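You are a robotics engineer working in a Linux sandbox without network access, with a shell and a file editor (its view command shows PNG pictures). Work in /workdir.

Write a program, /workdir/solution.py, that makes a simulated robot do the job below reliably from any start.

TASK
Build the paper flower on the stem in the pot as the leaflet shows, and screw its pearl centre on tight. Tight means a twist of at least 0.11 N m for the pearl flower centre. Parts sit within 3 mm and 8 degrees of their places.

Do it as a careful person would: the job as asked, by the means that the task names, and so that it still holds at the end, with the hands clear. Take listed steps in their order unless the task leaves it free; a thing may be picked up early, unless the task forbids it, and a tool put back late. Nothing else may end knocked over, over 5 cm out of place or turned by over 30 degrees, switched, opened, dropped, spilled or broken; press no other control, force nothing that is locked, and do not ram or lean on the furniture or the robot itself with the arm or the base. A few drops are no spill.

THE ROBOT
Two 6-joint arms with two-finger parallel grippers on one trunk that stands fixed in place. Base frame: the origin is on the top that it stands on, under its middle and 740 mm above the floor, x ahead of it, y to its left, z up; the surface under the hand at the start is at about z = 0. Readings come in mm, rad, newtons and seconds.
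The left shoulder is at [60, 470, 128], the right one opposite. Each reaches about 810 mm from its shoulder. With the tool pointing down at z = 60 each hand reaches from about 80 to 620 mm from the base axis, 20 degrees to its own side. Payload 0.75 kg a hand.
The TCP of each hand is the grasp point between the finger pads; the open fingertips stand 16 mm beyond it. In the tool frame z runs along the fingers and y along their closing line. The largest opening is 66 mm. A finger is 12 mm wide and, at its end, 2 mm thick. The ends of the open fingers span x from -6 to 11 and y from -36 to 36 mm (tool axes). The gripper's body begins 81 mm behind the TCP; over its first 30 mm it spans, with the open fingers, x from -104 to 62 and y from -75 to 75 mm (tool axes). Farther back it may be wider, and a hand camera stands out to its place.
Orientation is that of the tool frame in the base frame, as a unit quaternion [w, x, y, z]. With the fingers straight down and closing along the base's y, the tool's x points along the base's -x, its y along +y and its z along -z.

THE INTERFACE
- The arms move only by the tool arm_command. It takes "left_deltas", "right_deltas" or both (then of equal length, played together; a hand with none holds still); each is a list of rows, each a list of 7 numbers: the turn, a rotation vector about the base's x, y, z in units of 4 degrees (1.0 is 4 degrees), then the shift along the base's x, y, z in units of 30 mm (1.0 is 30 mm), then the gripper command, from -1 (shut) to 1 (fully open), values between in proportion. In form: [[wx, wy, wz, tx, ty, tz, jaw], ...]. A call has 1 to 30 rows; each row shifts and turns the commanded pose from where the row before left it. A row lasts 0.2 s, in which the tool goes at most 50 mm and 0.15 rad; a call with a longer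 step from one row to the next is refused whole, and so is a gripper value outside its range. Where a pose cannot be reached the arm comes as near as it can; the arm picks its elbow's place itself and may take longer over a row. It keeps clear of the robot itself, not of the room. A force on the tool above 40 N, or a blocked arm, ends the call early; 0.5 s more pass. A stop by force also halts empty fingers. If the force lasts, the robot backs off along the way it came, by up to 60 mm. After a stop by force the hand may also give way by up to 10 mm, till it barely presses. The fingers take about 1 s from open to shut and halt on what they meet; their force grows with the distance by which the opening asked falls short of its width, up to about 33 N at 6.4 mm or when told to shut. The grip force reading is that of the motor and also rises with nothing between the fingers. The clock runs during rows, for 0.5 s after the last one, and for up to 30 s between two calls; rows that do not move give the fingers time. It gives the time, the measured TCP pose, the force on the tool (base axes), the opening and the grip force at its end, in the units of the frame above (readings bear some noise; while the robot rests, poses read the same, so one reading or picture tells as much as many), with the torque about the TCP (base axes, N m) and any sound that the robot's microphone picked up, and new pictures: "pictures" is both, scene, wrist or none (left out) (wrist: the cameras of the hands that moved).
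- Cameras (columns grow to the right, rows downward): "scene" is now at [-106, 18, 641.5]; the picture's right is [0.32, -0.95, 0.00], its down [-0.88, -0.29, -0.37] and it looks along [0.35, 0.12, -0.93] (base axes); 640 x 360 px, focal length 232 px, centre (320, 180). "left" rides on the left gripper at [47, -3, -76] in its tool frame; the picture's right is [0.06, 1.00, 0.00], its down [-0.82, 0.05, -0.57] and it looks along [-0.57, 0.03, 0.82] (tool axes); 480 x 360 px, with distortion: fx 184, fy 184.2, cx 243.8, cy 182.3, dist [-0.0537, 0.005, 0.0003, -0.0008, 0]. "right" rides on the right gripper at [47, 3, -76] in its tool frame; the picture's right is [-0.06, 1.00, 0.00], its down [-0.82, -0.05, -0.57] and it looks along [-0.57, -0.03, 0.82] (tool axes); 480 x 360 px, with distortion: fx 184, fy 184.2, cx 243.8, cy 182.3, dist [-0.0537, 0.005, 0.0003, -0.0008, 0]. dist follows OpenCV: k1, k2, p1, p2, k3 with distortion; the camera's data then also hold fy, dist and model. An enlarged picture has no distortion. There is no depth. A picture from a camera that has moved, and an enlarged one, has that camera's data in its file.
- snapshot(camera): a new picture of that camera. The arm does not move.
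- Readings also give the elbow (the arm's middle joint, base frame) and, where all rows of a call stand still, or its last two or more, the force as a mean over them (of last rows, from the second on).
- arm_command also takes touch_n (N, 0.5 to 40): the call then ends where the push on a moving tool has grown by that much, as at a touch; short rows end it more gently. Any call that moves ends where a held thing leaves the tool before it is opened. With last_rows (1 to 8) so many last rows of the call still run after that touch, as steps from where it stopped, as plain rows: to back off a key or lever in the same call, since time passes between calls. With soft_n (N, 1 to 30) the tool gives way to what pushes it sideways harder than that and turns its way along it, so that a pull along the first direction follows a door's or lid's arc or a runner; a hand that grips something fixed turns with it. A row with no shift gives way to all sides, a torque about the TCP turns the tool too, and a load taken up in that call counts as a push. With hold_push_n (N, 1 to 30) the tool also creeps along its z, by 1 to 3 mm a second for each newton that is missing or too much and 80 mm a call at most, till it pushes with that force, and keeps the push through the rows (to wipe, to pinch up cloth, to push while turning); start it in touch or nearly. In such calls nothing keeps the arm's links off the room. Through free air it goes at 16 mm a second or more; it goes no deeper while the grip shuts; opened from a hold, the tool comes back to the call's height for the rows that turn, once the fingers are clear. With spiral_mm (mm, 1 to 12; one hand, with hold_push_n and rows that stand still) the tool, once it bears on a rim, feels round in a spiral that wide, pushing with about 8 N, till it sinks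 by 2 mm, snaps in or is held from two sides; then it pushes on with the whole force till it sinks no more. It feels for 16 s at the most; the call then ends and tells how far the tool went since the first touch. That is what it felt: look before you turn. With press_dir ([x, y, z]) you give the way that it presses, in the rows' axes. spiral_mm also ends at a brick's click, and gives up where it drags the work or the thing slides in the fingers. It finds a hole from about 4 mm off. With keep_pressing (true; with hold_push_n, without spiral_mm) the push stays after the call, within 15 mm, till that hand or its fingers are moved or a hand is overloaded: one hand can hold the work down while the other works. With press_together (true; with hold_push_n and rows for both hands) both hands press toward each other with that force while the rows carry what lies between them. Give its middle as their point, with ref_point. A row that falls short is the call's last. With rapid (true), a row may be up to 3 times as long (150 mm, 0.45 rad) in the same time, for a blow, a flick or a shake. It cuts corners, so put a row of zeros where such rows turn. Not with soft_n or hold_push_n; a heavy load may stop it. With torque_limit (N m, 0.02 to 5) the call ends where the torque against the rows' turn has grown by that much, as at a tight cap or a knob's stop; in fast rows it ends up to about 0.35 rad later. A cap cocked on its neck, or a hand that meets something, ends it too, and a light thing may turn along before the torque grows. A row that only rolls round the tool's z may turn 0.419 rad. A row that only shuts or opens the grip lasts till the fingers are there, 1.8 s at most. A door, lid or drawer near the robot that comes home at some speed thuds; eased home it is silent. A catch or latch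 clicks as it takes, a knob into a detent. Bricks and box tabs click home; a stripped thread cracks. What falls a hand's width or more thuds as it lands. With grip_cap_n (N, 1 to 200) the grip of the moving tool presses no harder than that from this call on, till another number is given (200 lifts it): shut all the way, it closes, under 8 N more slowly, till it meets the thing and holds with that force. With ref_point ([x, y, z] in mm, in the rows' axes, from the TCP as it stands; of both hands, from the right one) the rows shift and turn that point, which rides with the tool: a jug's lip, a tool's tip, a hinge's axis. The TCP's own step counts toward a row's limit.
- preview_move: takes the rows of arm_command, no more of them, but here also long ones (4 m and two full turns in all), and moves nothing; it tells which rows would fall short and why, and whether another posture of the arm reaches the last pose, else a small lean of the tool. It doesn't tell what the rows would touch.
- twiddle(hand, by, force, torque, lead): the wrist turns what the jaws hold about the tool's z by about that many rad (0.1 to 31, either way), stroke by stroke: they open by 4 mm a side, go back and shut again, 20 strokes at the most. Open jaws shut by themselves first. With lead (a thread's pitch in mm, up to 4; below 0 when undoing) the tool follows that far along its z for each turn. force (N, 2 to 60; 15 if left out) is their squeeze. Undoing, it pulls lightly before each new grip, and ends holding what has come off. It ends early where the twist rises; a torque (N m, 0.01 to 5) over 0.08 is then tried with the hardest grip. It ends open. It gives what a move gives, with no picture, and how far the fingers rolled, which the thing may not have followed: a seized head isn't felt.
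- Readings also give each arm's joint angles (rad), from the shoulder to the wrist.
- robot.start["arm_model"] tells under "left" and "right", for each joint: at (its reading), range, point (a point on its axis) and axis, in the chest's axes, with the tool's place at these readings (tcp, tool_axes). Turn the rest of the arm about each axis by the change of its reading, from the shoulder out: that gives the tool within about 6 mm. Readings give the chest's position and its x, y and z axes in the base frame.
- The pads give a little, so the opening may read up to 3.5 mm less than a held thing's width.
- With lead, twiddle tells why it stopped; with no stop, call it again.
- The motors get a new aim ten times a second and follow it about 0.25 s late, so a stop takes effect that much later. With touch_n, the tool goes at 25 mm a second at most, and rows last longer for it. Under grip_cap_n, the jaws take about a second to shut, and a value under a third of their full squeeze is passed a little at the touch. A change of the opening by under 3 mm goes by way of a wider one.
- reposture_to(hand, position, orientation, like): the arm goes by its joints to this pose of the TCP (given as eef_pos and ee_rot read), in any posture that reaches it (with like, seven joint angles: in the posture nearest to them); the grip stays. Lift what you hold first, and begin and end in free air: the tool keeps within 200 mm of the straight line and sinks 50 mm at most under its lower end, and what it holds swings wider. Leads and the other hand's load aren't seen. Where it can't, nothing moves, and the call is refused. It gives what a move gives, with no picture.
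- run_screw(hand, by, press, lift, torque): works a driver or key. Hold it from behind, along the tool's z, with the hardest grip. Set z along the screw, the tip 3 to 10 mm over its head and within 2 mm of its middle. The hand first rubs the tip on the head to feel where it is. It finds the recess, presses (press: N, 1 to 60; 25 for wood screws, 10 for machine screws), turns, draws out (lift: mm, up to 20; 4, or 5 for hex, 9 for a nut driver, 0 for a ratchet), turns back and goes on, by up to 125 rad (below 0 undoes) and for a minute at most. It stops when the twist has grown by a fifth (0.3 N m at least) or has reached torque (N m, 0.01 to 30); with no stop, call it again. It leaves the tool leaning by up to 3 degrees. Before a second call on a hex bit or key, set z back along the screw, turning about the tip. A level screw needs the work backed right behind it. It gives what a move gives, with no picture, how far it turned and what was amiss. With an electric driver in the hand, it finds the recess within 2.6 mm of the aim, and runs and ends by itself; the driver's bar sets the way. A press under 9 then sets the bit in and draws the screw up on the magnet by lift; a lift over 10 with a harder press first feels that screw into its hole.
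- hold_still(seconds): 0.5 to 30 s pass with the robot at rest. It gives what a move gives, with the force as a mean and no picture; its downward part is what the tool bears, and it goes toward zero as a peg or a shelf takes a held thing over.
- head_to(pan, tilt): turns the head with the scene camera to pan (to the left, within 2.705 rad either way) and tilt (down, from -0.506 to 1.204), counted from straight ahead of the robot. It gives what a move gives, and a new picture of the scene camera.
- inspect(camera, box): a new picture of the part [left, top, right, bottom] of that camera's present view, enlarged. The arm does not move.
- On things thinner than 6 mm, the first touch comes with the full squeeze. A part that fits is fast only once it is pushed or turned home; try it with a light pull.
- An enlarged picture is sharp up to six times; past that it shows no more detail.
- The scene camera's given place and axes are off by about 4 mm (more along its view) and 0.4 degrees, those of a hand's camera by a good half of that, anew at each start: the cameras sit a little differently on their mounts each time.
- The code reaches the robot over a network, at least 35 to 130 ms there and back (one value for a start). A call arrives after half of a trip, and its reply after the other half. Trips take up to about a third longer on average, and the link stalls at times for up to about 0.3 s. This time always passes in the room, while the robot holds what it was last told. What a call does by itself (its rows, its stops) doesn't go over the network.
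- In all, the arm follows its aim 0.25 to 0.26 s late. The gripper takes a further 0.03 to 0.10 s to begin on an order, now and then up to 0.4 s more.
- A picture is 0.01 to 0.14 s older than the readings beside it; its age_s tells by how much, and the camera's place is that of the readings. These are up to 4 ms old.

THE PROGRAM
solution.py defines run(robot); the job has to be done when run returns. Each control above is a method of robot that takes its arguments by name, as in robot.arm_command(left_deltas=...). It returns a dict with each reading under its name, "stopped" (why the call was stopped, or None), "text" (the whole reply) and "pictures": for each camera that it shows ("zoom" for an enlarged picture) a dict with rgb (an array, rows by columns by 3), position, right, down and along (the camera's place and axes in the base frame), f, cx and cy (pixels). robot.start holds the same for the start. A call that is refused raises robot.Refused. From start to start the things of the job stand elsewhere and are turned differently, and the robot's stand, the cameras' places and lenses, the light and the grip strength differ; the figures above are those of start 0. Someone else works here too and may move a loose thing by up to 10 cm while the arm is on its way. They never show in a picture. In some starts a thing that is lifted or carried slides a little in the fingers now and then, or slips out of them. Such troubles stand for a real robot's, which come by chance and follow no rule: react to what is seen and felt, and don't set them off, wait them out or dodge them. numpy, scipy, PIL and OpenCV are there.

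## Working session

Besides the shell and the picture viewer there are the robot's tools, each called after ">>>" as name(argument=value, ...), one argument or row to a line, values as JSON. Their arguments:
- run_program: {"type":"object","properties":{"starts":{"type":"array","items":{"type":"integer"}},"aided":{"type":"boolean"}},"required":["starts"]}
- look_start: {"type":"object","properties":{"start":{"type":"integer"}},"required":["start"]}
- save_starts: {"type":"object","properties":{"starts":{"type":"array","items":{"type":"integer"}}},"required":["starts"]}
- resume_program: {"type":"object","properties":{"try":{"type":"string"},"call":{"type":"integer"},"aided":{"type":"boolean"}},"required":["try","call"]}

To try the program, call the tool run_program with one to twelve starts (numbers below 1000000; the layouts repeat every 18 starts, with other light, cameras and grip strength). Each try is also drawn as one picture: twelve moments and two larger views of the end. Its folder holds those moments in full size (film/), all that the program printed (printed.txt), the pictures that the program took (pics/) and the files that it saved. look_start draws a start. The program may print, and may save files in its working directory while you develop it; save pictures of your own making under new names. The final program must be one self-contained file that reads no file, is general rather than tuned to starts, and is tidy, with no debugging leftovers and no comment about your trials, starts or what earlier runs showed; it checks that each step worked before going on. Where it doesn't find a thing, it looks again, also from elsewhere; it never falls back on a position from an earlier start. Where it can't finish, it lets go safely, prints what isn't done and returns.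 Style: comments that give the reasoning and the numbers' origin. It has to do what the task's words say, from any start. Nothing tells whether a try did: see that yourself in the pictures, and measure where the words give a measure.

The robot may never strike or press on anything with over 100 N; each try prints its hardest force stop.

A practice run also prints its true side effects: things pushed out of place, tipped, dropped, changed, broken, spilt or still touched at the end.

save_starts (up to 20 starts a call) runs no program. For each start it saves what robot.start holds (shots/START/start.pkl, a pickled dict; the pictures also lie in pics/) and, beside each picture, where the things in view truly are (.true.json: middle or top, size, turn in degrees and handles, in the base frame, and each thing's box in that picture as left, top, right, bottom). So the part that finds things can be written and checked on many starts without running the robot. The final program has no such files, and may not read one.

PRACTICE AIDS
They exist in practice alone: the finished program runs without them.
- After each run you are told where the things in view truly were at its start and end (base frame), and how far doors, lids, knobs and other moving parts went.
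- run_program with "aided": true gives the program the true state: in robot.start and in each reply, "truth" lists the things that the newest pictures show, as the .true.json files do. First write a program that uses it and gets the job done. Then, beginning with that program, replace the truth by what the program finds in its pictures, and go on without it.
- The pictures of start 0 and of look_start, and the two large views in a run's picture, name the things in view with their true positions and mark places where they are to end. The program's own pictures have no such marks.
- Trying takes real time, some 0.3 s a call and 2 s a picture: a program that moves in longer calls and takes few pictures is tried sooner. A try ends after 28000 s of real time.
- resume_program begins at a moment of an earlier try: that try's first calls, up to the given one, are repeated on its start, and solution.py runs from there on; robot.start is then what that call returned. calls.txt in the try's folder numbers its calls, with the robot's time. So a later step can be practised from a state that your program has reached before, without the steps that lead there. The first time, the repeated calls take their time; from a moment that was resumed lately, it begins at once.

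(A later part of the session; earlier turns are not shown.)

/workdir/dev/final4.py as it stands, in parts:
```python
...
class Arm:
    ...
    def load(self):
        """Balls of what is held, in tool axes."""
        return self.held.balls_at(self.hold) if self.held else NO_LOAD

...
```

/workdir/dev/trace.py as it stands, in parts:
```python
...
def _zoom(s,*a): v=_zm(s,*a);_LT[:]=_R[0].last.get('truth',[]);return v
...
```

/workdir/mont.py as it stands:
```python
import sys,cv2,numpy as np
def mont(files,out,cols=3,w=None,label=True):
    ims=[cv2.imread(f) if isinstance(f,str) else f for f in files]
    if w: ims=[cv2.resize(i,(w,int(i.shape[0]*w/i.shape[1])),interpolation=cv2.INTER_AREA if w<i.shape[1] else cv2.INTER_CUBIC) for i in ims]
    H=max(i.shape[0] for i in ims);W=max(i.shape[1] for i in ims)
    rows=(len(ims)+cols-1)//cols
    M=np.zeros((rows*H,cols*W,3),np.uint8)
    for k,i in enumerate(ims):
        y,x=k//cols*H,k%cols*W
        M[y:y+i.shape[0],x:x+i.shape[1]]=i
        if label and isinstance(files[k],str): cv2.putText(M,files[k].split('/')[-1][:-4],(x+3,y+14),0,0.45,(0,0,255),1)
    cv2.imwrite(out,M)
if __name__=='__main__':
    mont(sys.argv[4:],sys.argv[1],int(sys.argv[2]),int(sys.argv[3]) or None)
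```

>>> run_program(
  starts=[91,92,93,94,95,96,97,98,99,100],
  aided=false,
)

```text
start 91: the program ran to its end; ended at 1015 s after 801 calls; force stops 0; side effects: none; picture: runs/071_start91/film.png
truly, at the start (base frame, mm): weighted flower pot middle [238.0, -17.0, 99.0], turned -1.0 degrees; green paper leaf pair middle [452.0, -240.0, 18.0], turned -68.0 degrees; green stem sleeve middle [473.0, 9.0, 23.0], turned 54.0 degrees; teal paper calyx middle [300.0, -328.0, 12.0], turned 83.0 degrees; large purple petal ring middle [490.0, 313.0, 21.0], turned 32.0 degrees; pink petal ring middle [263.0, 135.0, 18.0], turned -114.0 degrees; small white petal ring middle [141.0, -229.0, 7.0], turned 82.0 degrees; yellow stamen ring middle [416.0, -51.0, 6.0], turned -86.0 degrees; pearl flower centre middle [107.0, -97.0, 12.0], turned 26.0 degrees; leaf board middle [343.0, -235.0, 3.0], turned -90.0 degrees; petal board middle [346.0, 256.0, 3.0], turned -93.0 degrees; flower leaflet middle [624.0, -20.0, 133.0], turned -91.0 degrees; orange t-shirt middle [297.0, 537.0, 40.0], its own corners (two of the hem, then the upper outer ends) [[378.0, 556.0, 11.0], [298.0, 570.0, 6.0], [224.0, 604.0, 6.0], [329.0, 459.0, 11.0]], the middle of its top edge [217.0, 499.0, 16.0], 19% lying open
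truly, at the end (base frame, mm): weighted flower pot middle [238.0, -18.0, 99.0], turned -1.0 degrees; green paper leaf pair middle [238.0, -18.0, 82.0], turned 123.0 degrees; green stem sleeve middle [239.0, -18.0, 104.0], turned -36.0 degrees; teal paper calyx middle [240.0, -22.0, 133.0], turned -68.0 degrees; large purple petal ring middle [239.0, -18.0, 154.0], turned 97.0 degrees; pink petal ring middle [239.0, -18.0, 162.0], turned 7.0 degrees; small white petal ring middle [237.0, -17.0, 170.0], turned 173.0 degrees; yellow stamen ring middle [239.0, -18.0, 181.0], turned 167.0 degrees; pearl flower centre middle [238.0, -18.0, 199.0], turned -106.0 degrees; orange t-shirt middle [297.0, 537.0, 40.0], its own corners (two of the hem, then the upper outer ends) [[378.0, 556.0, 11.0], [298.0, 570.0, 6.0], [224.0, 604.0, 6.0], [329.0, 459.0, 11.0]], the middle of its top edge [217.0, 499.0, 16.0], 19% lying open; t-shirt tray middle [383.0, 543.0, 23.0], turned -90.0 degrees; blue t-shirt middle [467.0, 549.0, 34.0], its own corners (two of the hem, then the upper outer ends) [[514.0, 572.0, 6.0], [501.0, 512.0, 5.0], [480.0, 470.0, 5.0], [436.0, 579.0, 5.0]], the middle of its top edge [480.0, 493.0, 33.0], 19% lying open; petal board middle [346.0, 256.0, 3.0], turned -93.0 degrees; leaf board middle [343.0, -235.0, 3.0], turned -90.0 degrees
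The wrist felt a twist of at least 0.16 N m on the pearl, and the pot turned along by 0 degrees.
Not done: the white ring is turned by 13 degrees.

start 92: the program ran to its end; ended at 1080 s after 889 calls; force stops 0; side effects: none; picture: runs/071_start92/film.png
truly, at the start (base frame, mm): weighted flower pot middle [399.0, 8.0, 99.0], turned 118.0 degrees; green paper leaf pair middle [454.0, -237.0, 18.0], turned 77.0 degrees; green stem sleeve middle [227.0, 21.0, 23.0], turned -33.0 degrees; teal paper calyx middle [105.0, -141.0, 6.0], turned 180.0 degrees; large purple petal ring middle [471.0, 305.0, 21.0], turned -97.0 degrees; pink petal ring middle [272.0, 341.0, 18.0], turned -93.0 degrees; small white petal ring middle [280.0, -341.0, 13.0], turned -137.0 degrees; yellow stamen ring middle [348.0, 207.0, 12.0], turned -1.0 degrees; pearl flower centre middle [169.0, 5.0, 12.0], turned -75.0 degrees; petal board middle [348.0, 263.0, 3.0], turned -89.0 degrees; leaf board middle [343.0, -235.0, 3.0], turned -90.0 degrees; flower leaflet middle [623.0, -74.0, 133.0], turned -93.0 degrees; orange t-shirt middle [297.0, 537.0, 40.0], its own corners (two of the hem, then the upper outer ends) [[378.0, 556.0, 11.0], [298.0, 570.0, 6.0], [224.0, 604.0, 6.0], [329.0, 459.0, 11.0]], the middle of its top edge [217.0, 499.0, 16.0], 19% lying open
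truly, at the end (base frame, mm): weighted flower pot middle [391.0, 8.0, 99.0], turned 109.0 degrees; green paper leaf pair middle [391.0, 8.0, 82.0], turned -161.0 degrees; green stem sleeve middle [392.0, 8.0, 104.0], turned -100.0 degrees; teal paper calyx middle [395.0, 9.0, 133.0], turned 8.0 degrees; large purple petal ring middle [390.0, 8.0, 154.0], turned 50.0 degrees; pink petal ring middle [392.0, 9.0, 162.0], turned 19.0 degrees; small white petal ring middle [391.0, 10.0, 170.0], turned 90.0 degrees; yellow stamen ring middle [391.0, 8.0, 181.0], turned -46.0 degrees; pearl flower centre middle [391.0, 8.0, 199.0], turned 26.0 degrees; orange t-shirt middle [297.0, 537.0, 40.0], its own corners (two of the hem, then the upper outer ends) [[378.0, 556.0, 11.0], [298.0, 570.0, 6.0], [224.0, 604.0, 6.0], [329.0, 459.0, 11.0]], the middle of its top edge [217.0, 499.0, 16.0], 19% lying open; t-shirt tray middle [383.0, 543.0, 23.0], turned -90.0 degrees; blue t-shirt middle [467.0, 549.0, 34.0], its own corners (two of the hem, then the upper outer ends) [[514.0, 572.0, 6.0], [501.0, 512.0, 5.0], [480.0, 470.0, 5.0], [436.0, 579.0, 5.0]], the middle of its top edge [480.0, 493.0, 33.0], 19% lying open; petal board middle [348.0, 263.0, 3.0], turned -89.0 degrees; leaf board middle [343.0, -235.0, 3.0], turned -90.0 degrees
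The wrist felt a twist of at least 0.05 N m on the pearl, and the pot turned along by 6 degrees.
Done: all eight parts are on the stem, and the pearl is tight.

start 93: the program ran to its end; ended at 943 s after 725 calls; force stops 0; side effects: none; picture: runs/071_start93/film.png
truly, at the start (base frame, mm): weighted flower pot middle [187.0, 22.0, 99.0], turned 15.0 degrees; green paper leaf pair middle [479.0, -307.0, 18.0], turned 160.0 degrees; green stem sleeve middle [543.0, 306.0, 23.0], turned 176.0 degrees; teal paper calyx middle [439.0, -180.0, 12.0], turned -93.0 degrees; large purple petal ring middle [204.0, 231.0, 21.0], turned 144.0 degrees; pink petal ring middle [412.0, 149.0, 18.0], turned -78.0 degrees; small white petal ring middle [222.0, -261.0, 13.0], turned 105.0 degrees; yellow stamen ring middle [314.0, 7.0, 6.0], turned 135.0 degrees; pearl flower centre middle [135.0, -146.0, 12.0], turned 5.0 degrees; leaf board middle [345.0, -226.0, 3.0], turned -90.0 degrees; petal board middle [343.0, 265.0, 3.0], turned -90.0 degrees; flower leaflet middle [625.0, -32.0, 133.0], turned -90.0 degrees; orange t-shirt middle [297.0, 537.0, 40.0], its own corners (two of the hem, then the upper outer ends) [[378.0, 557.0, 11.0], [298.0, 570.0, 6.0], [224.0, 604.0, 6.0], [329.0, 459.0, 11.0]], the middle of its top edge [217.0, 499.0, 16.0], 19% lying open
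truly, at the end (base frame, mm): weighted flower pot middle [187.0, 23.0, 99.0], turned 14.0 degrees; green paper leaf pair middle [186.0, 22.0, 82.0], turned 167.0 degrees; large purple petal ring middle [187.0, 23.0, 154.0], turned 73.0 degrees; pink petal ring middle [187.0, 23.0, 162.0], turned 45.0 degrees; small white petal ring middle [189.0, 22.0, 170.0], turned -15.0 degrees; yellow stamen ring middle [187.0, 23.0, 181.0], turned 124.0 degrees; pearl flower centre middle [187.0, 23.0, 199.0], turned -76.0 degrees; orange t-shirt middle [297.0, 537.0, 40.0], its own corners (two of the hem, then the upper outer ends) [[378.0, 557.0, 11.0], [298.0, 570.0, 6.0], [224.0, 604.0, 6.0], [329.0, 459.0, 11.0]], the middle of its top edge [217.0, 499.0, 16.0], 19% lying open; t-shirt tray middle [383.0, 543.0, 23.0], turned -90.0 degrees; blue t-shirt middle [467.0, 549.0, 34.0], its own corners (two of the hem, then the upper outer ends) [[514.0, 572.0, 6.0], [501.0, 512.0, 5.0], [479.0, 470.0, 5.0], [436.0, 579.0, 5.0]], the middle of its top edge [480.0, 493.0, 33.0], 19% lying open; petal board middle [343.0, 265.0, 3.0], turned -90.0 degrees; leaf board middle [344.0, -227.0, 3.0], turned -90.0 degrees
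The wrist felt a twist of at least 0.18 N m on the pearl, and the pot turned along by 0 degrees.
Done: all eight parts are on the stem, and the pearl is tight.

start 94: the program ran to its end; ended at 990 s after 803 calls; force stops 0; side effects: none; picture: runs/071_start94/film.png
truly, at the start (base frame, mm): weighted flower pot middle [266.0, -13.0, 99.0], turned -176.0 degrees; green paper leaf pair middle [427.0, -214.0, 18.0], turned 65.0 degrees; green stem sleeve middle [398.0, -23.0, 23.0], turned -47.0 degrees; teal paper calyx middle [151.0, -312.0, 8.0], turned 91.0 degrees; large purple petal ring middle [406.0, 331.0, 21.0], turned 92.0 degrees; pink petal ring middle [245.0, 330.0, 18.0], turned -88.0 degrees; small white petal ring middle [304.0, -293.0, 13.0], turned 156.0 degrees; yellow stamen ring middle [203.0, 215.0, 11.0], turned -26.0 degrees; pearl flower centre middle [137.0, -19.0, 12.0], turned 3.0 degrees; petal board middle [349.0, 264.0, 3.0], turned -88.0 degrees; leaf board middle [324.0, -263.0, 3.0], turned -89.0 degrees; flower leaflet middle [623.0, -27.0, 133.0], turned -93.0 degrees; orange t-shirt middle [297.0, 537.0, 40.0], its own corners (two of the hem, then the upper outer ends) [[378.0, 557.0, 11.0], [298.0, 570.0, 6.0], [224.0, 604.0, 6.0], [329.0, 459.0, 11.0]], the middle of its top edge [217.0, 499.0, 16.0], 19% lying open
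truly, at the end (base frame, mm): weighted flower pot middle [296.0, -62.0, 99.0], turned -176.0 degrees; green paper leaf pair middle [296.0, -63.0, 82.0], turned 146.0 degrees; large purple petal ring middle [296.0, -62.0, 154.0], turned -64.0 degrees; pink petal ring middle [296.0, -62.0, 162.0], turned 85.0 degrees; small white petal ring middle [295.0, -64.0, 170.0], turned -107.0 degrees; yellow stamen ring middle [296.0, -62.0, 181.0], turned -132.0 degrees; pearl flower centre middle [296.0, -62.0, 199.0], turned -84.0 degrees; orange t-shirt middle [297.0, 537.0, 40.0], its own corners (two of the hem, then the upper outer ends) [[378.0, 557.0, 11.0], [298.0, 570.0, 6.0], [224.0, 604.0, 6.0], [329.0, 459.0, 11.0]], the middle of its top edge [217.0, 499.0, 16.0], 19% lying open; t-shirt tray middle [383.0, 543.0, 23.0], turned -90.0 degrees; blue t-shirt middle [467.0, 549.0, 34.0], its own corners (two of the hem, then the upper outer ends) [[514.0, 572.0, 6.0], [501.0, 512.0, 5.0], [479.0, 470.0, 5.0], [436.0, 579.0, 5.0]], the middle of its top edge [480.0, 493.0, 33.0], 19% lying open; leaf board middle [324.0, -263.0, 3.0], turned -89.0 degrees; petal board middle [350.0, 264.0, 3.0], turned -88.0 degrees
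Setback: the stamen ring has shifted in the fingers.
The wrist felt a twist of at least 0.13 N m on the pearl, and the pot turned along by 0 degrees.
Done: all eight parts are on the stem, and the pearl is tight.

start 95: the program ran to its end; ended at 1007 s after 867 calls; force stops 0; side effects: none; picture: runs/071_start95/film.png
truly, at the start (base frame, mm): weighted flower pot middle [259.0, -2.0, 99.0], turned 88.0 degrees; green paper leaf pair middle [332.0, -315.0, 18.0], turned -167.0 degrees; green stem sleeve middle [352.0, -115.0, 29.0], turned -91.0 degrees; teal paper calyx middle [46.0, -245.0, 6.0], turned 121.0 degrees; large purple petal ring middle [446.0, 309.0, 21.0], turned 38.0 degrees; pink petal ring middle [212.0, 299.0, 18.0], turned -18.0 degrees; small white petal ring middle [437.0, 7.0, 7.0], turned -75.0 degrees; yellow stamen ring middle [152.0, 187.0, 6.0], turned 154.0 degrees; pearl flower centre middle [329.0, -225.0, 18.0], turned -73.0 degrees; leaf board middle [330.0, -219.0, 3.0], turned -90.0 degrees; petal board middle [343.0, 265.0, 3.0], turned -90.0 degrees; flower leaflet middle [625.0, -18.0, 133.0], turned -92.0 degrees; orange t-shirt middle [297.0, 537.0, 40.0], its own corners (two of the hem, then the upper outer ends) [[378.0, 556.0, 11.0], [298.0, 570.0, 6.0], [224.0, 604.0, 6.0], [329.0, 459.0, 11.0]], the middle of its top edge [217.0, 499.0, 16.0], 19% lying open
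truly, at the end (base frame, mm): weighted flower pot middle [260.0, -6.0, 99.0], turned 83.0 degrees; green paper leaf pair middle [260.0, -5.0, 82.0], turned 65.0 degrees; large purple petal ring middle [260.0, -7.0, 154.0], turned 153.0 degrees; pink petal ring middle [261.0, -6.0, 162.0], turned 64.0 degrees; small white petal ring middle [258.0, -7.0, 170.0], turned -153.0 degrees; yellow stamen ring middle [261.0, -7.0, 181.0], turned 96.0 degrees; pearl flower centre middle [260.0, -6.0, 199.0], turned -141.0 degrees; orange t-shirt middle [297.0, 537.0, 40.0], its own corners (two of the hem, then the upper outer ends) [[378.0, 556.0, 11.0], [298.0, 570.0, 6.0], [224.0, 604.0, 6.0], [329.0, 459.0, 11.0]], the middle of its top edge [217.0, 499.0, 16.0], 19% lying open; t-shirt tray middle [383.0, 543.0, 23.0], turned -90.0 degrees; blue t-shirt middle [467.0, 549.0, 34.0], its own corners (two of the hem, then the upper outer ends) [[514.0, 572.0, 6.0], [501.0, 512.0, 5.0], [480.0, 470.0, 5.0], [436.0, 579.0, 5.0]], the middle of its top edge [480.0, 493.0, 33.0], 19% lying open; petal board middle [343.0, 265.0, 3.0], turned -90.0 degrees; leaf board middle [330.0, -219.0, 3.0], turned -90.0 degrees
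The wrist felt a twist of at least 0.16 N m on the pearl, and the pot turned along by 0 degrees.
Done: all eight parts are on the stem, and the pearl is tight.

start 96: the program ran to its end; ended at 1199 s after 888 calls; force stops 0; side effects: none; picture: runs/071_start96/film.png
truly, at the start (base frame, mm): weighted flower pot middle [384.0, 8.0, 99.0], turned -170.0 degrees; green paper leaf pair middle [399.0, -147.0, 18.0], turned 154.0 degrees; green stem sleeve middle [347.0, 133.0, 29.0], turned -174.0 degrees; teal paper calyx middle [353.0, -292.0, 12.0], turned 148.0 degrees; large purple petal ring middle [482.0, 340.0, 21.0], turned -70.0 degrees; pink petal ring middle [187.0, 279.0, 16.0], turned 59.0 degrees; small white petal ring middle [213.0, -89.0, 10.0], turned 14.0 degrees; yellow stamen ring middle [157.0, 33.0, 6.0], turned 54.0 degrees; pearl flower centre middle [448.0, -281.0, 18.0], turned -73.0 degrees; leaf board middle [324.0, -229.0, 3.0], turned -87.0 degrees; petal board middle [341.0, 267.0, 3.0], turned -88.0 degrees; flower leaflet middle [630.0, 11.0, 133.0], turned -91.0 degrees; orange t-shirt middle [297.0, 537.0, 40.0], its own corners (two of the hem, then the upper outer ends) [[378.0, 556.0, 11.0], [298.0, 570.0, 6.0], [224.0, 604.0, 6.0], [329.0, 459.0, 11.0]], the middle of its top edge [217.0, 499.0, 16.0], 19% lying open
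truly, at the end (base frame, mm): weighted flower pot middle [383.0, 9.0, 99.0], turned -171.0 degrees; green paper leaf pair middle [383.0, 8.0, 82.0], turned 96.0 degrees; green stem sleeve middle [383.0, 9.0, 104.0], turned -153.0 degrees; teal paper calyx middle [386.0, 6.0, 133.0], turned -25.0 degrees; large purple petal ring middle [383.0, 9.0, 154.0], turned 124.0 degrees; pink petal ring middle [382.0, 9.0, 162.0], turned -146.0 degrees; small white petal ring middle [385.0, 8.0, 170.0], turned -15.0 degrees; yellow stamen ring middle [383.0, 8.0, 181.0], turned -20.0 degrees; pearl flower centre middle [383.0, 9.0, 199.0], turned 174.0 degrees; orange t-shirt middle [297.0, 537.0, 40.0], its own corners (two of the hem, then the upper outer ends) [[378.0, 556.0, 11.0], [298.0, 570.0, 6.0], [224.0, 604.0, 6.0], [329.0, 459.0, 11.0]], the middle of its top edge [217.0, 499.0, 16.0], 19% lying open; t-shirt tray middle [383.0, 543.0, 23.0], turned -90.0 degrees; blue t-shirt middle [467.0, 549.0, 34.0], its own corners (two of the hem, then the upper outer ends) [[514.0, 572.0, 6.0], [501.0, 512.0, 5.0], [480.0, 470.0, 5.0], [436.0, 579.0, 5.0]], the middle of its top edge [480.0, 493.0, 33.0], 19% lying open; petal board middle [342.0, 266.0, 3.0], turned -88.0 degrees; leaf board middle [325.0, -230.0, 3.0], turned -87.0 degrees
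Setback: the purple ring has shifted in the fingers.
The wrist felt a twist of at least 0.15 N m on the pearl, and the pot turned along by 0 degrees.
Done: all eight parts are on the stem, and the pearl is tight.

start 97: the program ran to its end; ended at 997 s after 744 calls; force stops 0; side effects: none; picture: runs/071_start97/film.png
truly, at the start (base frame, mm): weighted flower pot middle [210.0, 20.0, 99.0], turned 74.0 degrees; green paper leaf pair middle [145.0, -142.0, 12.0], turned 2.0 degrees; green stem sleeve middle [408.0, 85.0, 10.0], turned 174.0 degrees; teal paper calyx middle [409.0, -249.0, 12.0], turned 78.0 degrees; large purple petal ring middle [376.0, 330.0, 21.0], turned 87.0 degrees; pink petal ring middle [135.0, 296.0, 12.0], turned 6.0 degrees; small white petal ring middle [415.0, 10.0, 7.0], turned 179.0 degrees; yellow stamen ring middle [326.0, -13.0, 6.0], turned -87.0 degrees; pearl flower centre middle [100.0, -259.0, 12.0], turned -160.0 degrees; petal board middle [313.0, 268.0, 3.0], turned -93.0 degrees; leaf board middle [345.0, -226.0, 3.0], turned -90.0 degrees; flower leaflet middle [619.0, 5.0, 133.0], turned -93.0 degrees; orange t-shirt middle [297.0, 537.0, 40.0], its own corners (two of the hem, then the upper outer ends) [[378.0, 557.0, 11.0], [298.0, 570.0, 6.0], [224.0, 604.0, 6.0], [329.0, 459.0, 11.0]], the middle of its top edge [217.0, 499.0, 16.0], 19% lying open; t-shirt tray middle [383.0, 543.0, 23.0], turned -90.0 degrees; blue t-shirt middle [467.0, 549.0, 34.0], its own corners (two of the hem, then the upper outer ends) [[514.0, 572.0, 6.0], [501.0, 512.0, 5.0], [479.0, 470.0, 5.0], [436.0, 579.0, 5.0]], the middle of its top edge [480.0, 493.0, 33.0], 19% lying open
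truly, at the end (base frame, mm): weighted flower pot middle [211.0, 20.0, 99.0], turned 73.0 degrees; green paper leaf pair middle [210.0, 20.0, 82.0], turned -144.0 degrees; green stem sleeve middle [211.0, 21.0, 104.0], turned -71.0 degrees; teal paper calyx middle [208.0, 17.0, 133.0], turned -121.0 degrees; large purple petal ring middle [210.0, 21.0, 154.0], turned 6.0 degrees; pink petal ring middle [211.0, 20.0, 162.0], turned 35.0 degrees; small white petal ring middle [210.0, 23.0, 170.0], turned 106.0 degrees; yellow stamen ring middle [210.0, 20.0, 181.0], turned 57.0 degrees; pearl flower centre middle [211.0, 20.0, 199.0], turned 115.0 degrees; orange t-shirt middle [297.0, 537.0, 40.0], its own corners (two of the hem, then the upper outer ends) [[378.0, 557.0, 11.0], [298.0, 570.0, 6.0], [224.0, 604.0, 6.0], [329.0, 459.0, 11.0]], the middle of its top edge [217.0, 499.0, 16.0], 19% lying open; t-shirt tray middle [383.0, 543.0, 23.0], turned -90.0 degrees; blue t-shirt middle [467.0, 549.0, 34.0], its own corners (two of the hem, then the upper outer ends) [[514.0, 572.0, 6.0], [501.0, 512.0, 5.0], [479.0, 470.0, 5.0], [436.0, 579.0, 5.0]], the middle of its top edge [480.0, 493.0, 33.0], 19% lying open; petal board middle [313.0, 268.0, 3.0], turned -93.0 degrees; leaf board middle [345.0, -226.0, 3.0], turned -90.0 degrees
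The wrist felt a twist of at least 0.13 N m on the pearl, and the pot turned along by 0 degrees.
Done: all eight parts are on the stem, and the pearl is tight.

start 98: the program ran to its end; ended at 1181 s after 893 calls; force stops 0; side effects: none; picture: runs/071_start98/film.png
truly, at the start (base frame, mm): weighted flower pot middle [371.0, -6.0, 99.0], turned 41.0 degrees; green paper leaf pair middle [447.0, -328.0, 18.0], turned -156.0 degrees; green stem sleeve middle [148.0, 44.0, 23.0], turned 166.0 degrees; teal paper calyx middle [290.0, -414.0, 9.0], turned -13.0 degrees; large purple petal ring middle [380.0, 274.0, 21.0], turned 14.0 degrees; pink petal ring middle [52.0, 125.0, 12.0], turned -89.0 degrees; small white petal ring middle [194.0, -51.0, 7.0], turned -87.0 degrees; yellow stamen ring middle [250.0, 316.0, 12.0], turned -147.0 degrees; pearl flower centre middle [63.0, -244.0, 12.0], turned -178.0 degrees; petal board middle [350.0, 253.0, 3.0], turned -89.0 degrees; leaf board middle [318.0, -266.0, 3.0], turned -88.0 degrees; flower leaflet middle [627.0, -6.0, 133.0], turned -88.0 degrees; orange t-shirt middle [297.0, 537.0, 40.0], its own corners (two of the hem, then the upper outer ends) [[378.0, 556.0, 11.0], [298.0, 570.0, 6.0], [224.0, 604.0, 6.0], [329.0, 459.0, 11.0]], the middle of its top edge [217.0, 499.0, 16.0], 19% lying open
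truly, at the end (base frame, mm): weighted flower pot middle [373.0, -10.0, 99.0], turned 35.0 degrees; green paper leaf pair middle [373.0, -10.0, 82.0], turned 145.0 degrees; green stem sleeve middle [373.0, -11.0, 104.0], turned 40.0 degrees; teal paper calyx middle [372.0, -6.0, 133.0], turned 94.0 degrees; large purple petal ring middle [373.0, -11.0, 154.0], turned 115.0 degrees; pink petal ring middle [372.0, -10.0, 162.0], turned -96.0 degrees; small white petal ring middle [370.0, -10.0, 170.0], turned 179.0 degrees; yellow stamen ring middle [373.0, -10.0, 181.0], turned 22.0 degrees; pearl flower centre middle [373.0, -10.0, 199.0], turned -10.0 degrees; orange t-shirt middle [297.0, 537.0, 40.0], its own corners (two of the hem, then the upper outer ends) [[378.0, 556.0, 11.0], [298.0, 570.0, 6.0], [224.0, 604.0, 6.0], [329.0, 459.0, 11.0]], the middle of its top edge [217.0, 499.0, 16.0], 19% lying open; t-shirt tray middle [383.0, 543.0, 23.0], turned -90.0 degrees; blue t-shirt middle [467.0, 549.0, 34.0], its own corners (two of the hem, then the upper outer ends) [[514.0, 572.0, 6.0], [501.0, 512.0, 5.0], [480.0, 470.0, 5.0], [436.0, 579.0, 5.0]], the middle of its top edge [480.0, 493.0, 33.0], 19% lying open; leaf board middle [318.0, -266.0, 3.0], turned -88.0 degrees; petal board middle [350.0, 253.0, 3.0], turned -89.0 degrees
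Setback: the purple ring is not where it was.
Setback: the white ring is not where it was.
The wrist felt a twist of at least 0.17 N m on the pearl, and the pot turned along by 3 degrees.
Done: all eight parts are on the stem, and the pearl is tight.

start 99: the program ran to its end; ended at 988 s after 718 calls; force stops 0; side effects: none; picture: runs/071_start99/film.png
truly, at the start (base frame, mm): weighted flower pot middle [390.0, 7.0, 99.0], turned -117.0 degrees; green paper leaf pair middle [428.0, -235.0, 18.0], turned 98.0 degrees; green stem sleeve middle [129.0, 203.0, 23.0], turned -1.0 degrees; teal paper calyx middle [303.0, -372.0, 11.0], turned 129.0 degrees; large purple petal ring middle [403.0, 330.0, 21.0], turned 90.0 degrees; pink petal ring middle [154.0, 18.0, 12.0], turned 121.0 degrees; small white petal ring middle [108.0, -168.0, 7.0], turned 76.0 degrees; yellow stamen ring middle [477.0, 186.0, 12.0], turned -156.0 degrees; pearl flower centre middle [189.0, -294.0, 16.0], turned -165.0 degrees; leaf board middle [343.0, -235.0, 3.0], turned -90.0 degrees; petal board middle [343.0, 265.0, 3.0], turned -90.0 degrees; flower leaflet middle [624.0, 0.0, 133.0], turned -89.0 degrees; orange t-shirt middle [297.0, 537.0, 40.0], its own corners (two of the hem, then the upper outer ends) [[378.0, 556.0, 11.0], [298.0, 570.0, 6.0], [224.0, 604.0, 6.0], [329.0, 459.0, 11.0]], the middle of its top edge [217.0, 499.0, 16.0], 19% lying open
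truly, at the end (base frame, mm): weighted flower pot middle [302.0, 0.0, 99.0], turned -124.0 degrees; green paper leaf pair middle [302.0, -1.0, 82.0], turned -159.0 degrees; green stem sleeve middle [302.0, 0.0, 104.0], turned 141.0 degrees; teal paper calyx middle [298.0, -3.0, 133.0], turned -136.0 degrees; large purple petal ring middle [302.0, 0.0, 154.0], turned -9.0 degrees; pink petal ring middle [302.0, -1.0, 162.0], turned -100.0 degrees; small white petal ring middle [299.0, 0.0, 170.0], turned 162.0 degrees; yellow stamen ring middle [302.0, 0.0, 181.0], turned 56.0 degrees; pearl flower centre middle [302.0, 0.0, 199.0], turned 53.0 degrees; orange t-shirt middle [297.0, 537.0, 40.0], its own corners (two of the hem, then the upper outer ends) [[378.0, 556.0, 11.0], [298.0, 570.0, 6.0], [224.0, 604.0, 6.0], [329.0, 459.0, 11.0]], the middle of its top edge [217.0, 499.0, 16.0], 19% lying open; t-shirt tray middle [383.0, 543.0, 23.0], turned -90.0 degrees; blue t-shirt middle [467.0, 549.0, 34.0], its own corners (two of the hem, then the upper outer ends) [[514.0, 572.0, 6.0], [501.0, 512.0, 5.0], [480.0, 470.0, 5.0], [436.0, 579.0, 5.0]], the middle of its top edge [480.0, 493.0, 33.0], 19% lying open; petal board middle [343.0, 265.0, 3.0], turned -90.0 degrees; leaf board middle [343.0, -235.0, 3.0], turned -90.0 degrees
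The wrist felt a twist of at least 0.19 N m on the pearl, and the pot turned along by 1 degrees.
Done: all eight parts are on the stem, and the pearl is tight.

start 100: the program ran to its end; ended at 1024 s after 851 calls; force stops 0; side effects: none; picture: runs/071_start100/film.png
truly, at the start (base frame, mm): weighted flower pot middle [284.0, -74.0, 99.0], turned -90.0 degrees; green paper leaf pair middle [470.0, -262.0, 18.0], turned -92.0 degrees; green stem sleeve middle [255.0, 116.0, 29.0], turned -98.0 degrees; teal paper calyx middle [108.0, -185.0, 6.0], turned 53.0 degrees; large purple petal ring middle [422.0, 120.0, 21.0], turned -102.0 degrees; pink petal ring middle [245.0, 258.0, 18.0], turned -39.0 degrees; small white petal ring middle [277.0, -242.0, 13.0], turned 65.0 degrees; yellow stamen ring middle [108.0, -73.0, 6.0], turned -116.0 degrees; pearl flower centre middle [408.0, -107.0, 12.0], turned -122.0 degrees; petal board middle [343.0, 165.0, 3.0], turned -90.0 degrees; leaf board middle [330.0, -352.0, 3.0], turned -92.0 degrees; flower leaflet middle [626.0, -112.0, 133.0], turned -88.0 degrees; orange t-shirt middle [297.0, 437.0, 40.0], its own corners (two of the hem, then the upper outer ends) [[378.0, 456.0, 11.0], [298.0, 470.0, 6.0], [224.0, 504.0, 6.0], [329.0, 359.0, 11.0]], the middle of its top edge [217.0, 399.0, 16.0], 19% lying open; t-shirt tray middle [383.0, 443.0, 23.0], turned -90.0 degrees; blue t-shirt middle [467.0, 449.0, 34.0], its own corners (two of the hem, then the upper outer ends) [[514.0, 472.0, 6.0], [501.0, 412.0, 5.0], [480.0, 370.0, 5.0], [436.0, 479.0, 5.0]], the middle of its top edge [480.0, 393.0, 33.0], 19% lying open
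truly, at the end (base frame, mm): weighted flower pot middle [284.0, -71.0, 99.0], turned -93.0 degrees; green paper leaf pair middle [283.0, -71.0, 82.0], turned 153.0 degrees; green stem sleeve middle [283.0, -71.0, 104.0], turned -2.0 degrees; teal paper calyx middle [279.0, -70.0, 133.0], turned 176.0 degrees; large purple petal ring middle [283.0, -71.0, 154.0], turned -60.0 degrees; pink petal ring middle [283.0, -71.0, 162.0], turned 150.0 degrees; small white petal ring middle [283.0, -73.0, 170.0], turned -103.0 degrees; yellow stamen ring middle [284.0, -71.0, 181.0], turned 165.0 degrees; pearl flower centre middle [284.0, -71.0, 199.0], turned 147.0 degrees; orange t-shirt middle [297.0, 437.0, 40.0], its own corners (two of the hem, then the upper outer ends) [[378.0, 456.0, 11.0], [298.0, 470.0, 6.0], [224.0, 504.0, 6.0], [329.0, 359.0, 11.0]], the middle of its top edge [217.0, 399.0, 16.0], 19% lying open; t-shirt tray middle [383.0, 443.0, 23.0], turned -90.0 degrees; leaf board middle [330.0, -352.0, 3.0], turned -92.0 degrees; blue t-shirt middle [467.0, 449.0, 34.0], its own corners (two of the hem, then the upper outer ends) [[514.0, 472.0, 6.0], [501.0, 412.0, 5.0], [480.0, 370.0, 5.0], [436.0, 479.0, 5.0]], the middle of its top edge [480.0, 393.0, 33.0], 19% lying open; petal board middle [343.0, 165.0, 3.0], turned -90.0 degrees
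The wrist felt a twist of at least 0.14 N m on the pearl, and the pot turned along by 0 degrees.
Done: all eight parts are on the stem, and the pearl is tight.
```

```bash
cd /workdir && cat > a_.py <<'E'
import json,glob
for s in (91,):
    L=[]
    for f in sorted(glob.glob(f'runs/071_start{s}/pics/*_zoom.json'),key=lambda f:int(f.split('/')[-1].split('_')[0])):
        n=int(f.split('/')[-1].split('_')[0]);d=json.load(open(f))
        if n>380: L.append(f"{n}{'S' if d['position'][2]>500 else 'h'}")
    print(' '.join(L))
D={91:(123,-68,97,7,173),92:(-161,8,50,19,90),93:(167,None,73,45,-15),94:(146,None,-64,85,-107),95:(65,None,153,64,-153),96:(96,-25,124,-146,-15),97:(-144,-121,6,35,106),98:(145,94,115,-96,179),99:(-159,-136,-9,-100,162),100:(153,176,-60,150,-103)}
for s,(l,*r) in D.items():
    print(s,[None if v is None else round((v-l-t+p/2)%p-p/2) for v,t,p in zip(r,(23,30,0,0),(36,60,60,36))],end='; ')
E
./py a_.py; ls runs/071_start91/film
```

```text
387h 388h 392h 394h 411S 412S 413S 414S 415S 416S 417S 418S 419S 420S 421S 424h 427h 430h 450h 455h 458h 475S 476S 477S 478S 479S 482h 485h 493h 496h 498h 526S 527S 528S 529S 531h 535h 540h 551h 562h 581h 587S 589S 591S 593S 595S 597S 599S 601S 603S 605S 607S 609S 611S 613S 615S 617S 619S 621S 623S 625S 627S 629S 631S 633S 635S 637S 640S 642S 644S 646S 648S 650S 652S 654S 659h 665S 667S 669S 671S 673S 675S 677S 679S 681S 683S 685S 688S 690S 692S 694S 696S 698S 700S 702S 704S 706S 708S 710S 712S 714S 716S 718S 720S 722S 724S 726S 728S 730S 732S 737h 742S 744S 746S 748S 750S 752S 754S 756S 758S 760S 762S 764S 766S 768S 770S 772S 774S 776S 778S 780S 782S 784S 786S 788S 790S 792S 794S 796S 798S 800S 802S 804S 806S 808S 814h 818S 820S 822S 824S 826S 830h 836S 838S 840S 842S 844S 849S 850S 851S 852S 853S 854S 855S
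91 [2, 4, 4, 14]; 92 [2, 1, 0, -1]; 93 [None, -4, -2, -2]; 94 [None, 0, -1, -1]; 95 [None, -2, -1, -2]; 96 [0, -2, -2, -3]; 97 [0, 0, -1, -2]; 98 [-2, 0, -1, -2]; 99 [0, 0, -1, -3]; 100 [0, -3, -3, -4]; 00_0s.png
01_39s.png
02_76s.png
03_118s.png
04_171s.png
05_250s.png
06_313s.png
07_434s.png
08_604s.png
09_745s.png
10_870s.png
11_1015s.png
```

View /workdir/runs/071_start91/film.png

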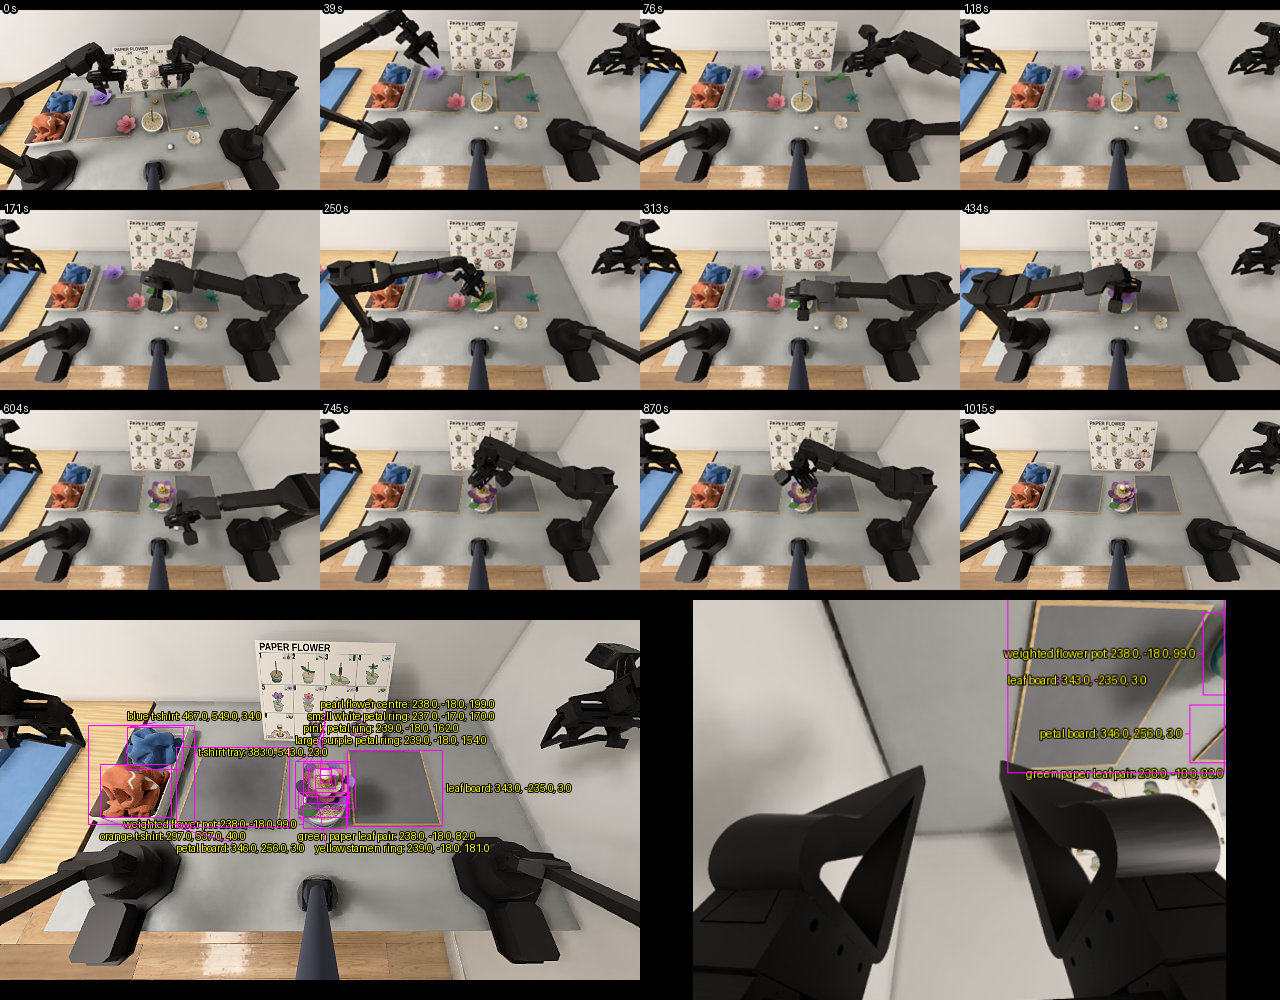

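```bash
cd /workdir && P=runs/071_start91/pics; ./py mont.py m_91.png 5 320 $(for n in 411 416 475 526 849 531 535 540 551 562 581 659 737 814 830 587 665 742 818 836; do ls $P/${n}_*.png; done)
```

```text
(no output)
```

View /workdir/m_91.png

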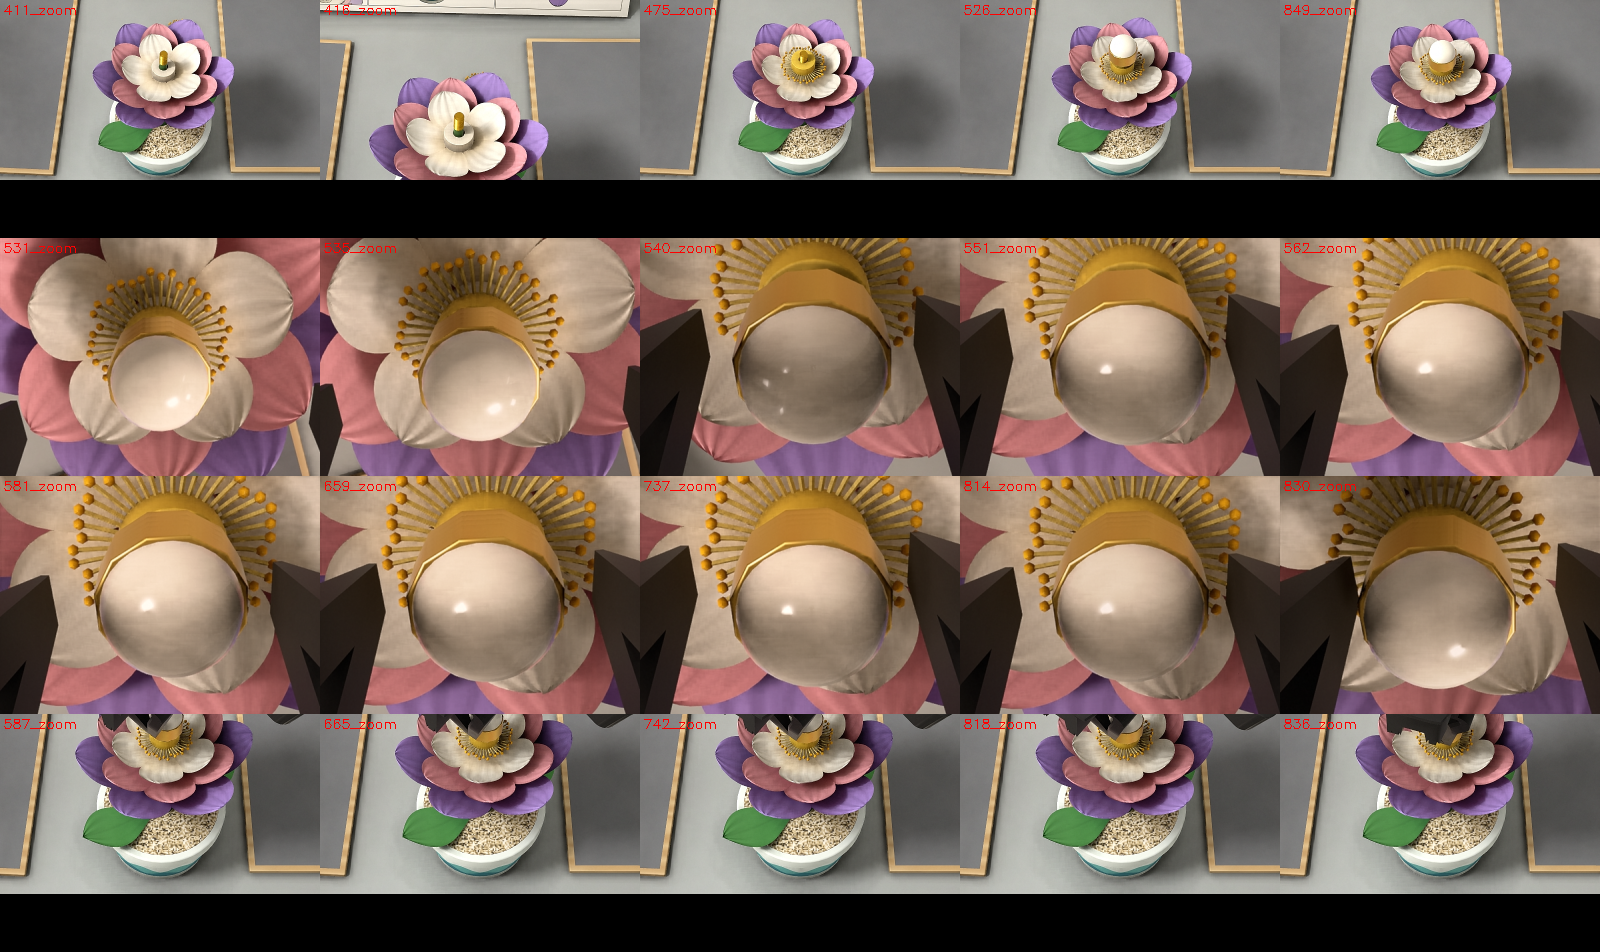

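```bash
cd /workdir && cat > a_.py <<'E'
import cv2,numpy as np,glob
P='runs/071_start91/pics/'
ns=[742,796,800,802,804,806,808,818,820,822,824,826,836,838,840,842,844]
T=[]
for n in ns:
    im=cv2.imread(P+f'{n}_zoom.png');h,w=im.shape[:2]
    c=cv2.resize(im[:int(h*.95),int(w*.22):int(w*.82)],(320,285),interpolation=cv2.INTER_AREA)
    cv2.putText(c,str(n),(2,14),0,.5,(0,0,255));T.append(c)
T+=[T[0]*0]*(-len(T)%5)
cv2.imwrite('m_91.png',np.vstack([np.hstack(T[i:i+5]) for i in range(0,len(T),5)]))
E
./py a_.py; tail -52 runs/071_start91/calls.txt | awk '{printf "%s:%s:%s ", $1,$2,substr($4,1,3)}'
```

```text
750:960.3:arm 751:960.4:ins 752:961.6:arm 753:961.7:ins 754:963.0:arm 755:963.1:ins 756:965.2:arm 757:971.8:arm 758:976.4:arm 759:977.4:arm 760:977.4:ins 761:978.6:arm 762:980.0:arm 763:981.0:arm 764:981.1:ins 765:982.3:arm 766:982.4:ins 767:983.7:arm 768:983.7:ins 769:985.0:arm 770:985.1:ins 771:986.4:arm 772:986.5:ins 773:988.6:arm 774:993.2:arm 775:994.2:arm 776:994.2:ins 777:995.6:arm 778:996.6:arm 779:997.6:arm 780:998.8:arm 781:999.8:arm 782:999.8:ins 783:1001.0:arm 784:1001.1:ins 785:1002.4:arm 786:1002.5:ins 787:1003.9:arm 788:1003.9:ins 789:1005.2:arm 790:1005.3:ins 791:1006.4:arm 792:1007.6:arm 793:1009.4:arm 794:1014.2:arm 795:1014.3:ins 796:1014.5:ins 797:1014.6:ins 798:1014.8:ins 799:1015.0:ins 800:1015.2:ins 801:1015.3:ins 
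```

View /workdir/m_91.png

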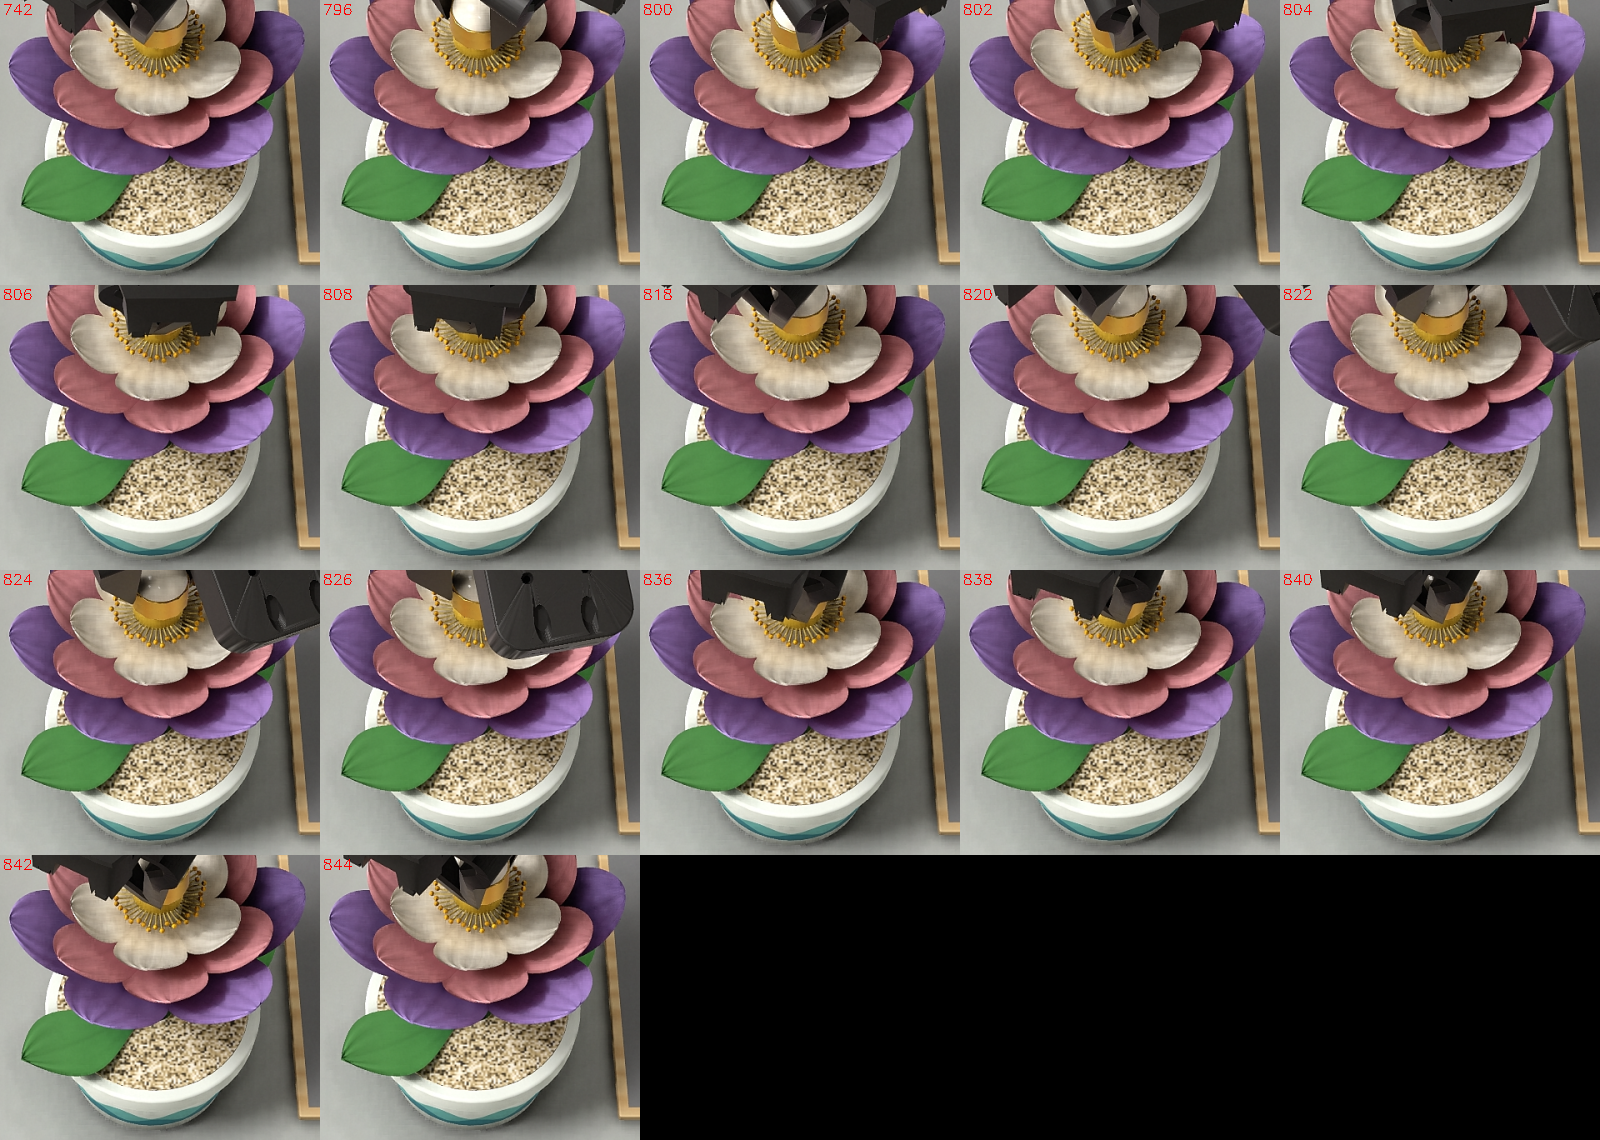

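```bash
cd /workdir && cat > a_.py <<'E'
import cv2,numpy as np,glob
P='runs/071_start91/pics/'
T=[]
for n in (411,475,526,849):
    im=cv2.imread(P+f'{n}_zoom.png');h,w=im.shape[:2]
    c=cv2.resize(im[:int(h*.8),int(w*.27):int(w*.75)],(400,375),interpolation=cv2.INTER_AREA)
    cv2.putText(c,str(n),(2,14),0,.5,(0,0,255));T.append(c)
for n in (388,415,421,424,427,430,450,458):
    im=cv2.imread(P+f'{n}_zoom.png');h,w=im.shape[:2]
    c=np.zeros((375,400,3),np.uint8);r=cv2.resize(im,(400,int(400*h/w)),interpolation=cv2.INTER_AREA);c[:len(r)]=r
    cv2.putText(c,str(n),(2,14),0,.5,(0,0,255));T.append(c[:300])
cv2.imwrite('m_91.png',np.vstack([np.hstack(T[i:i+4]) for i in range(0,len(T),4)]))
E
./py a_.py
```

```text
(no output)
```

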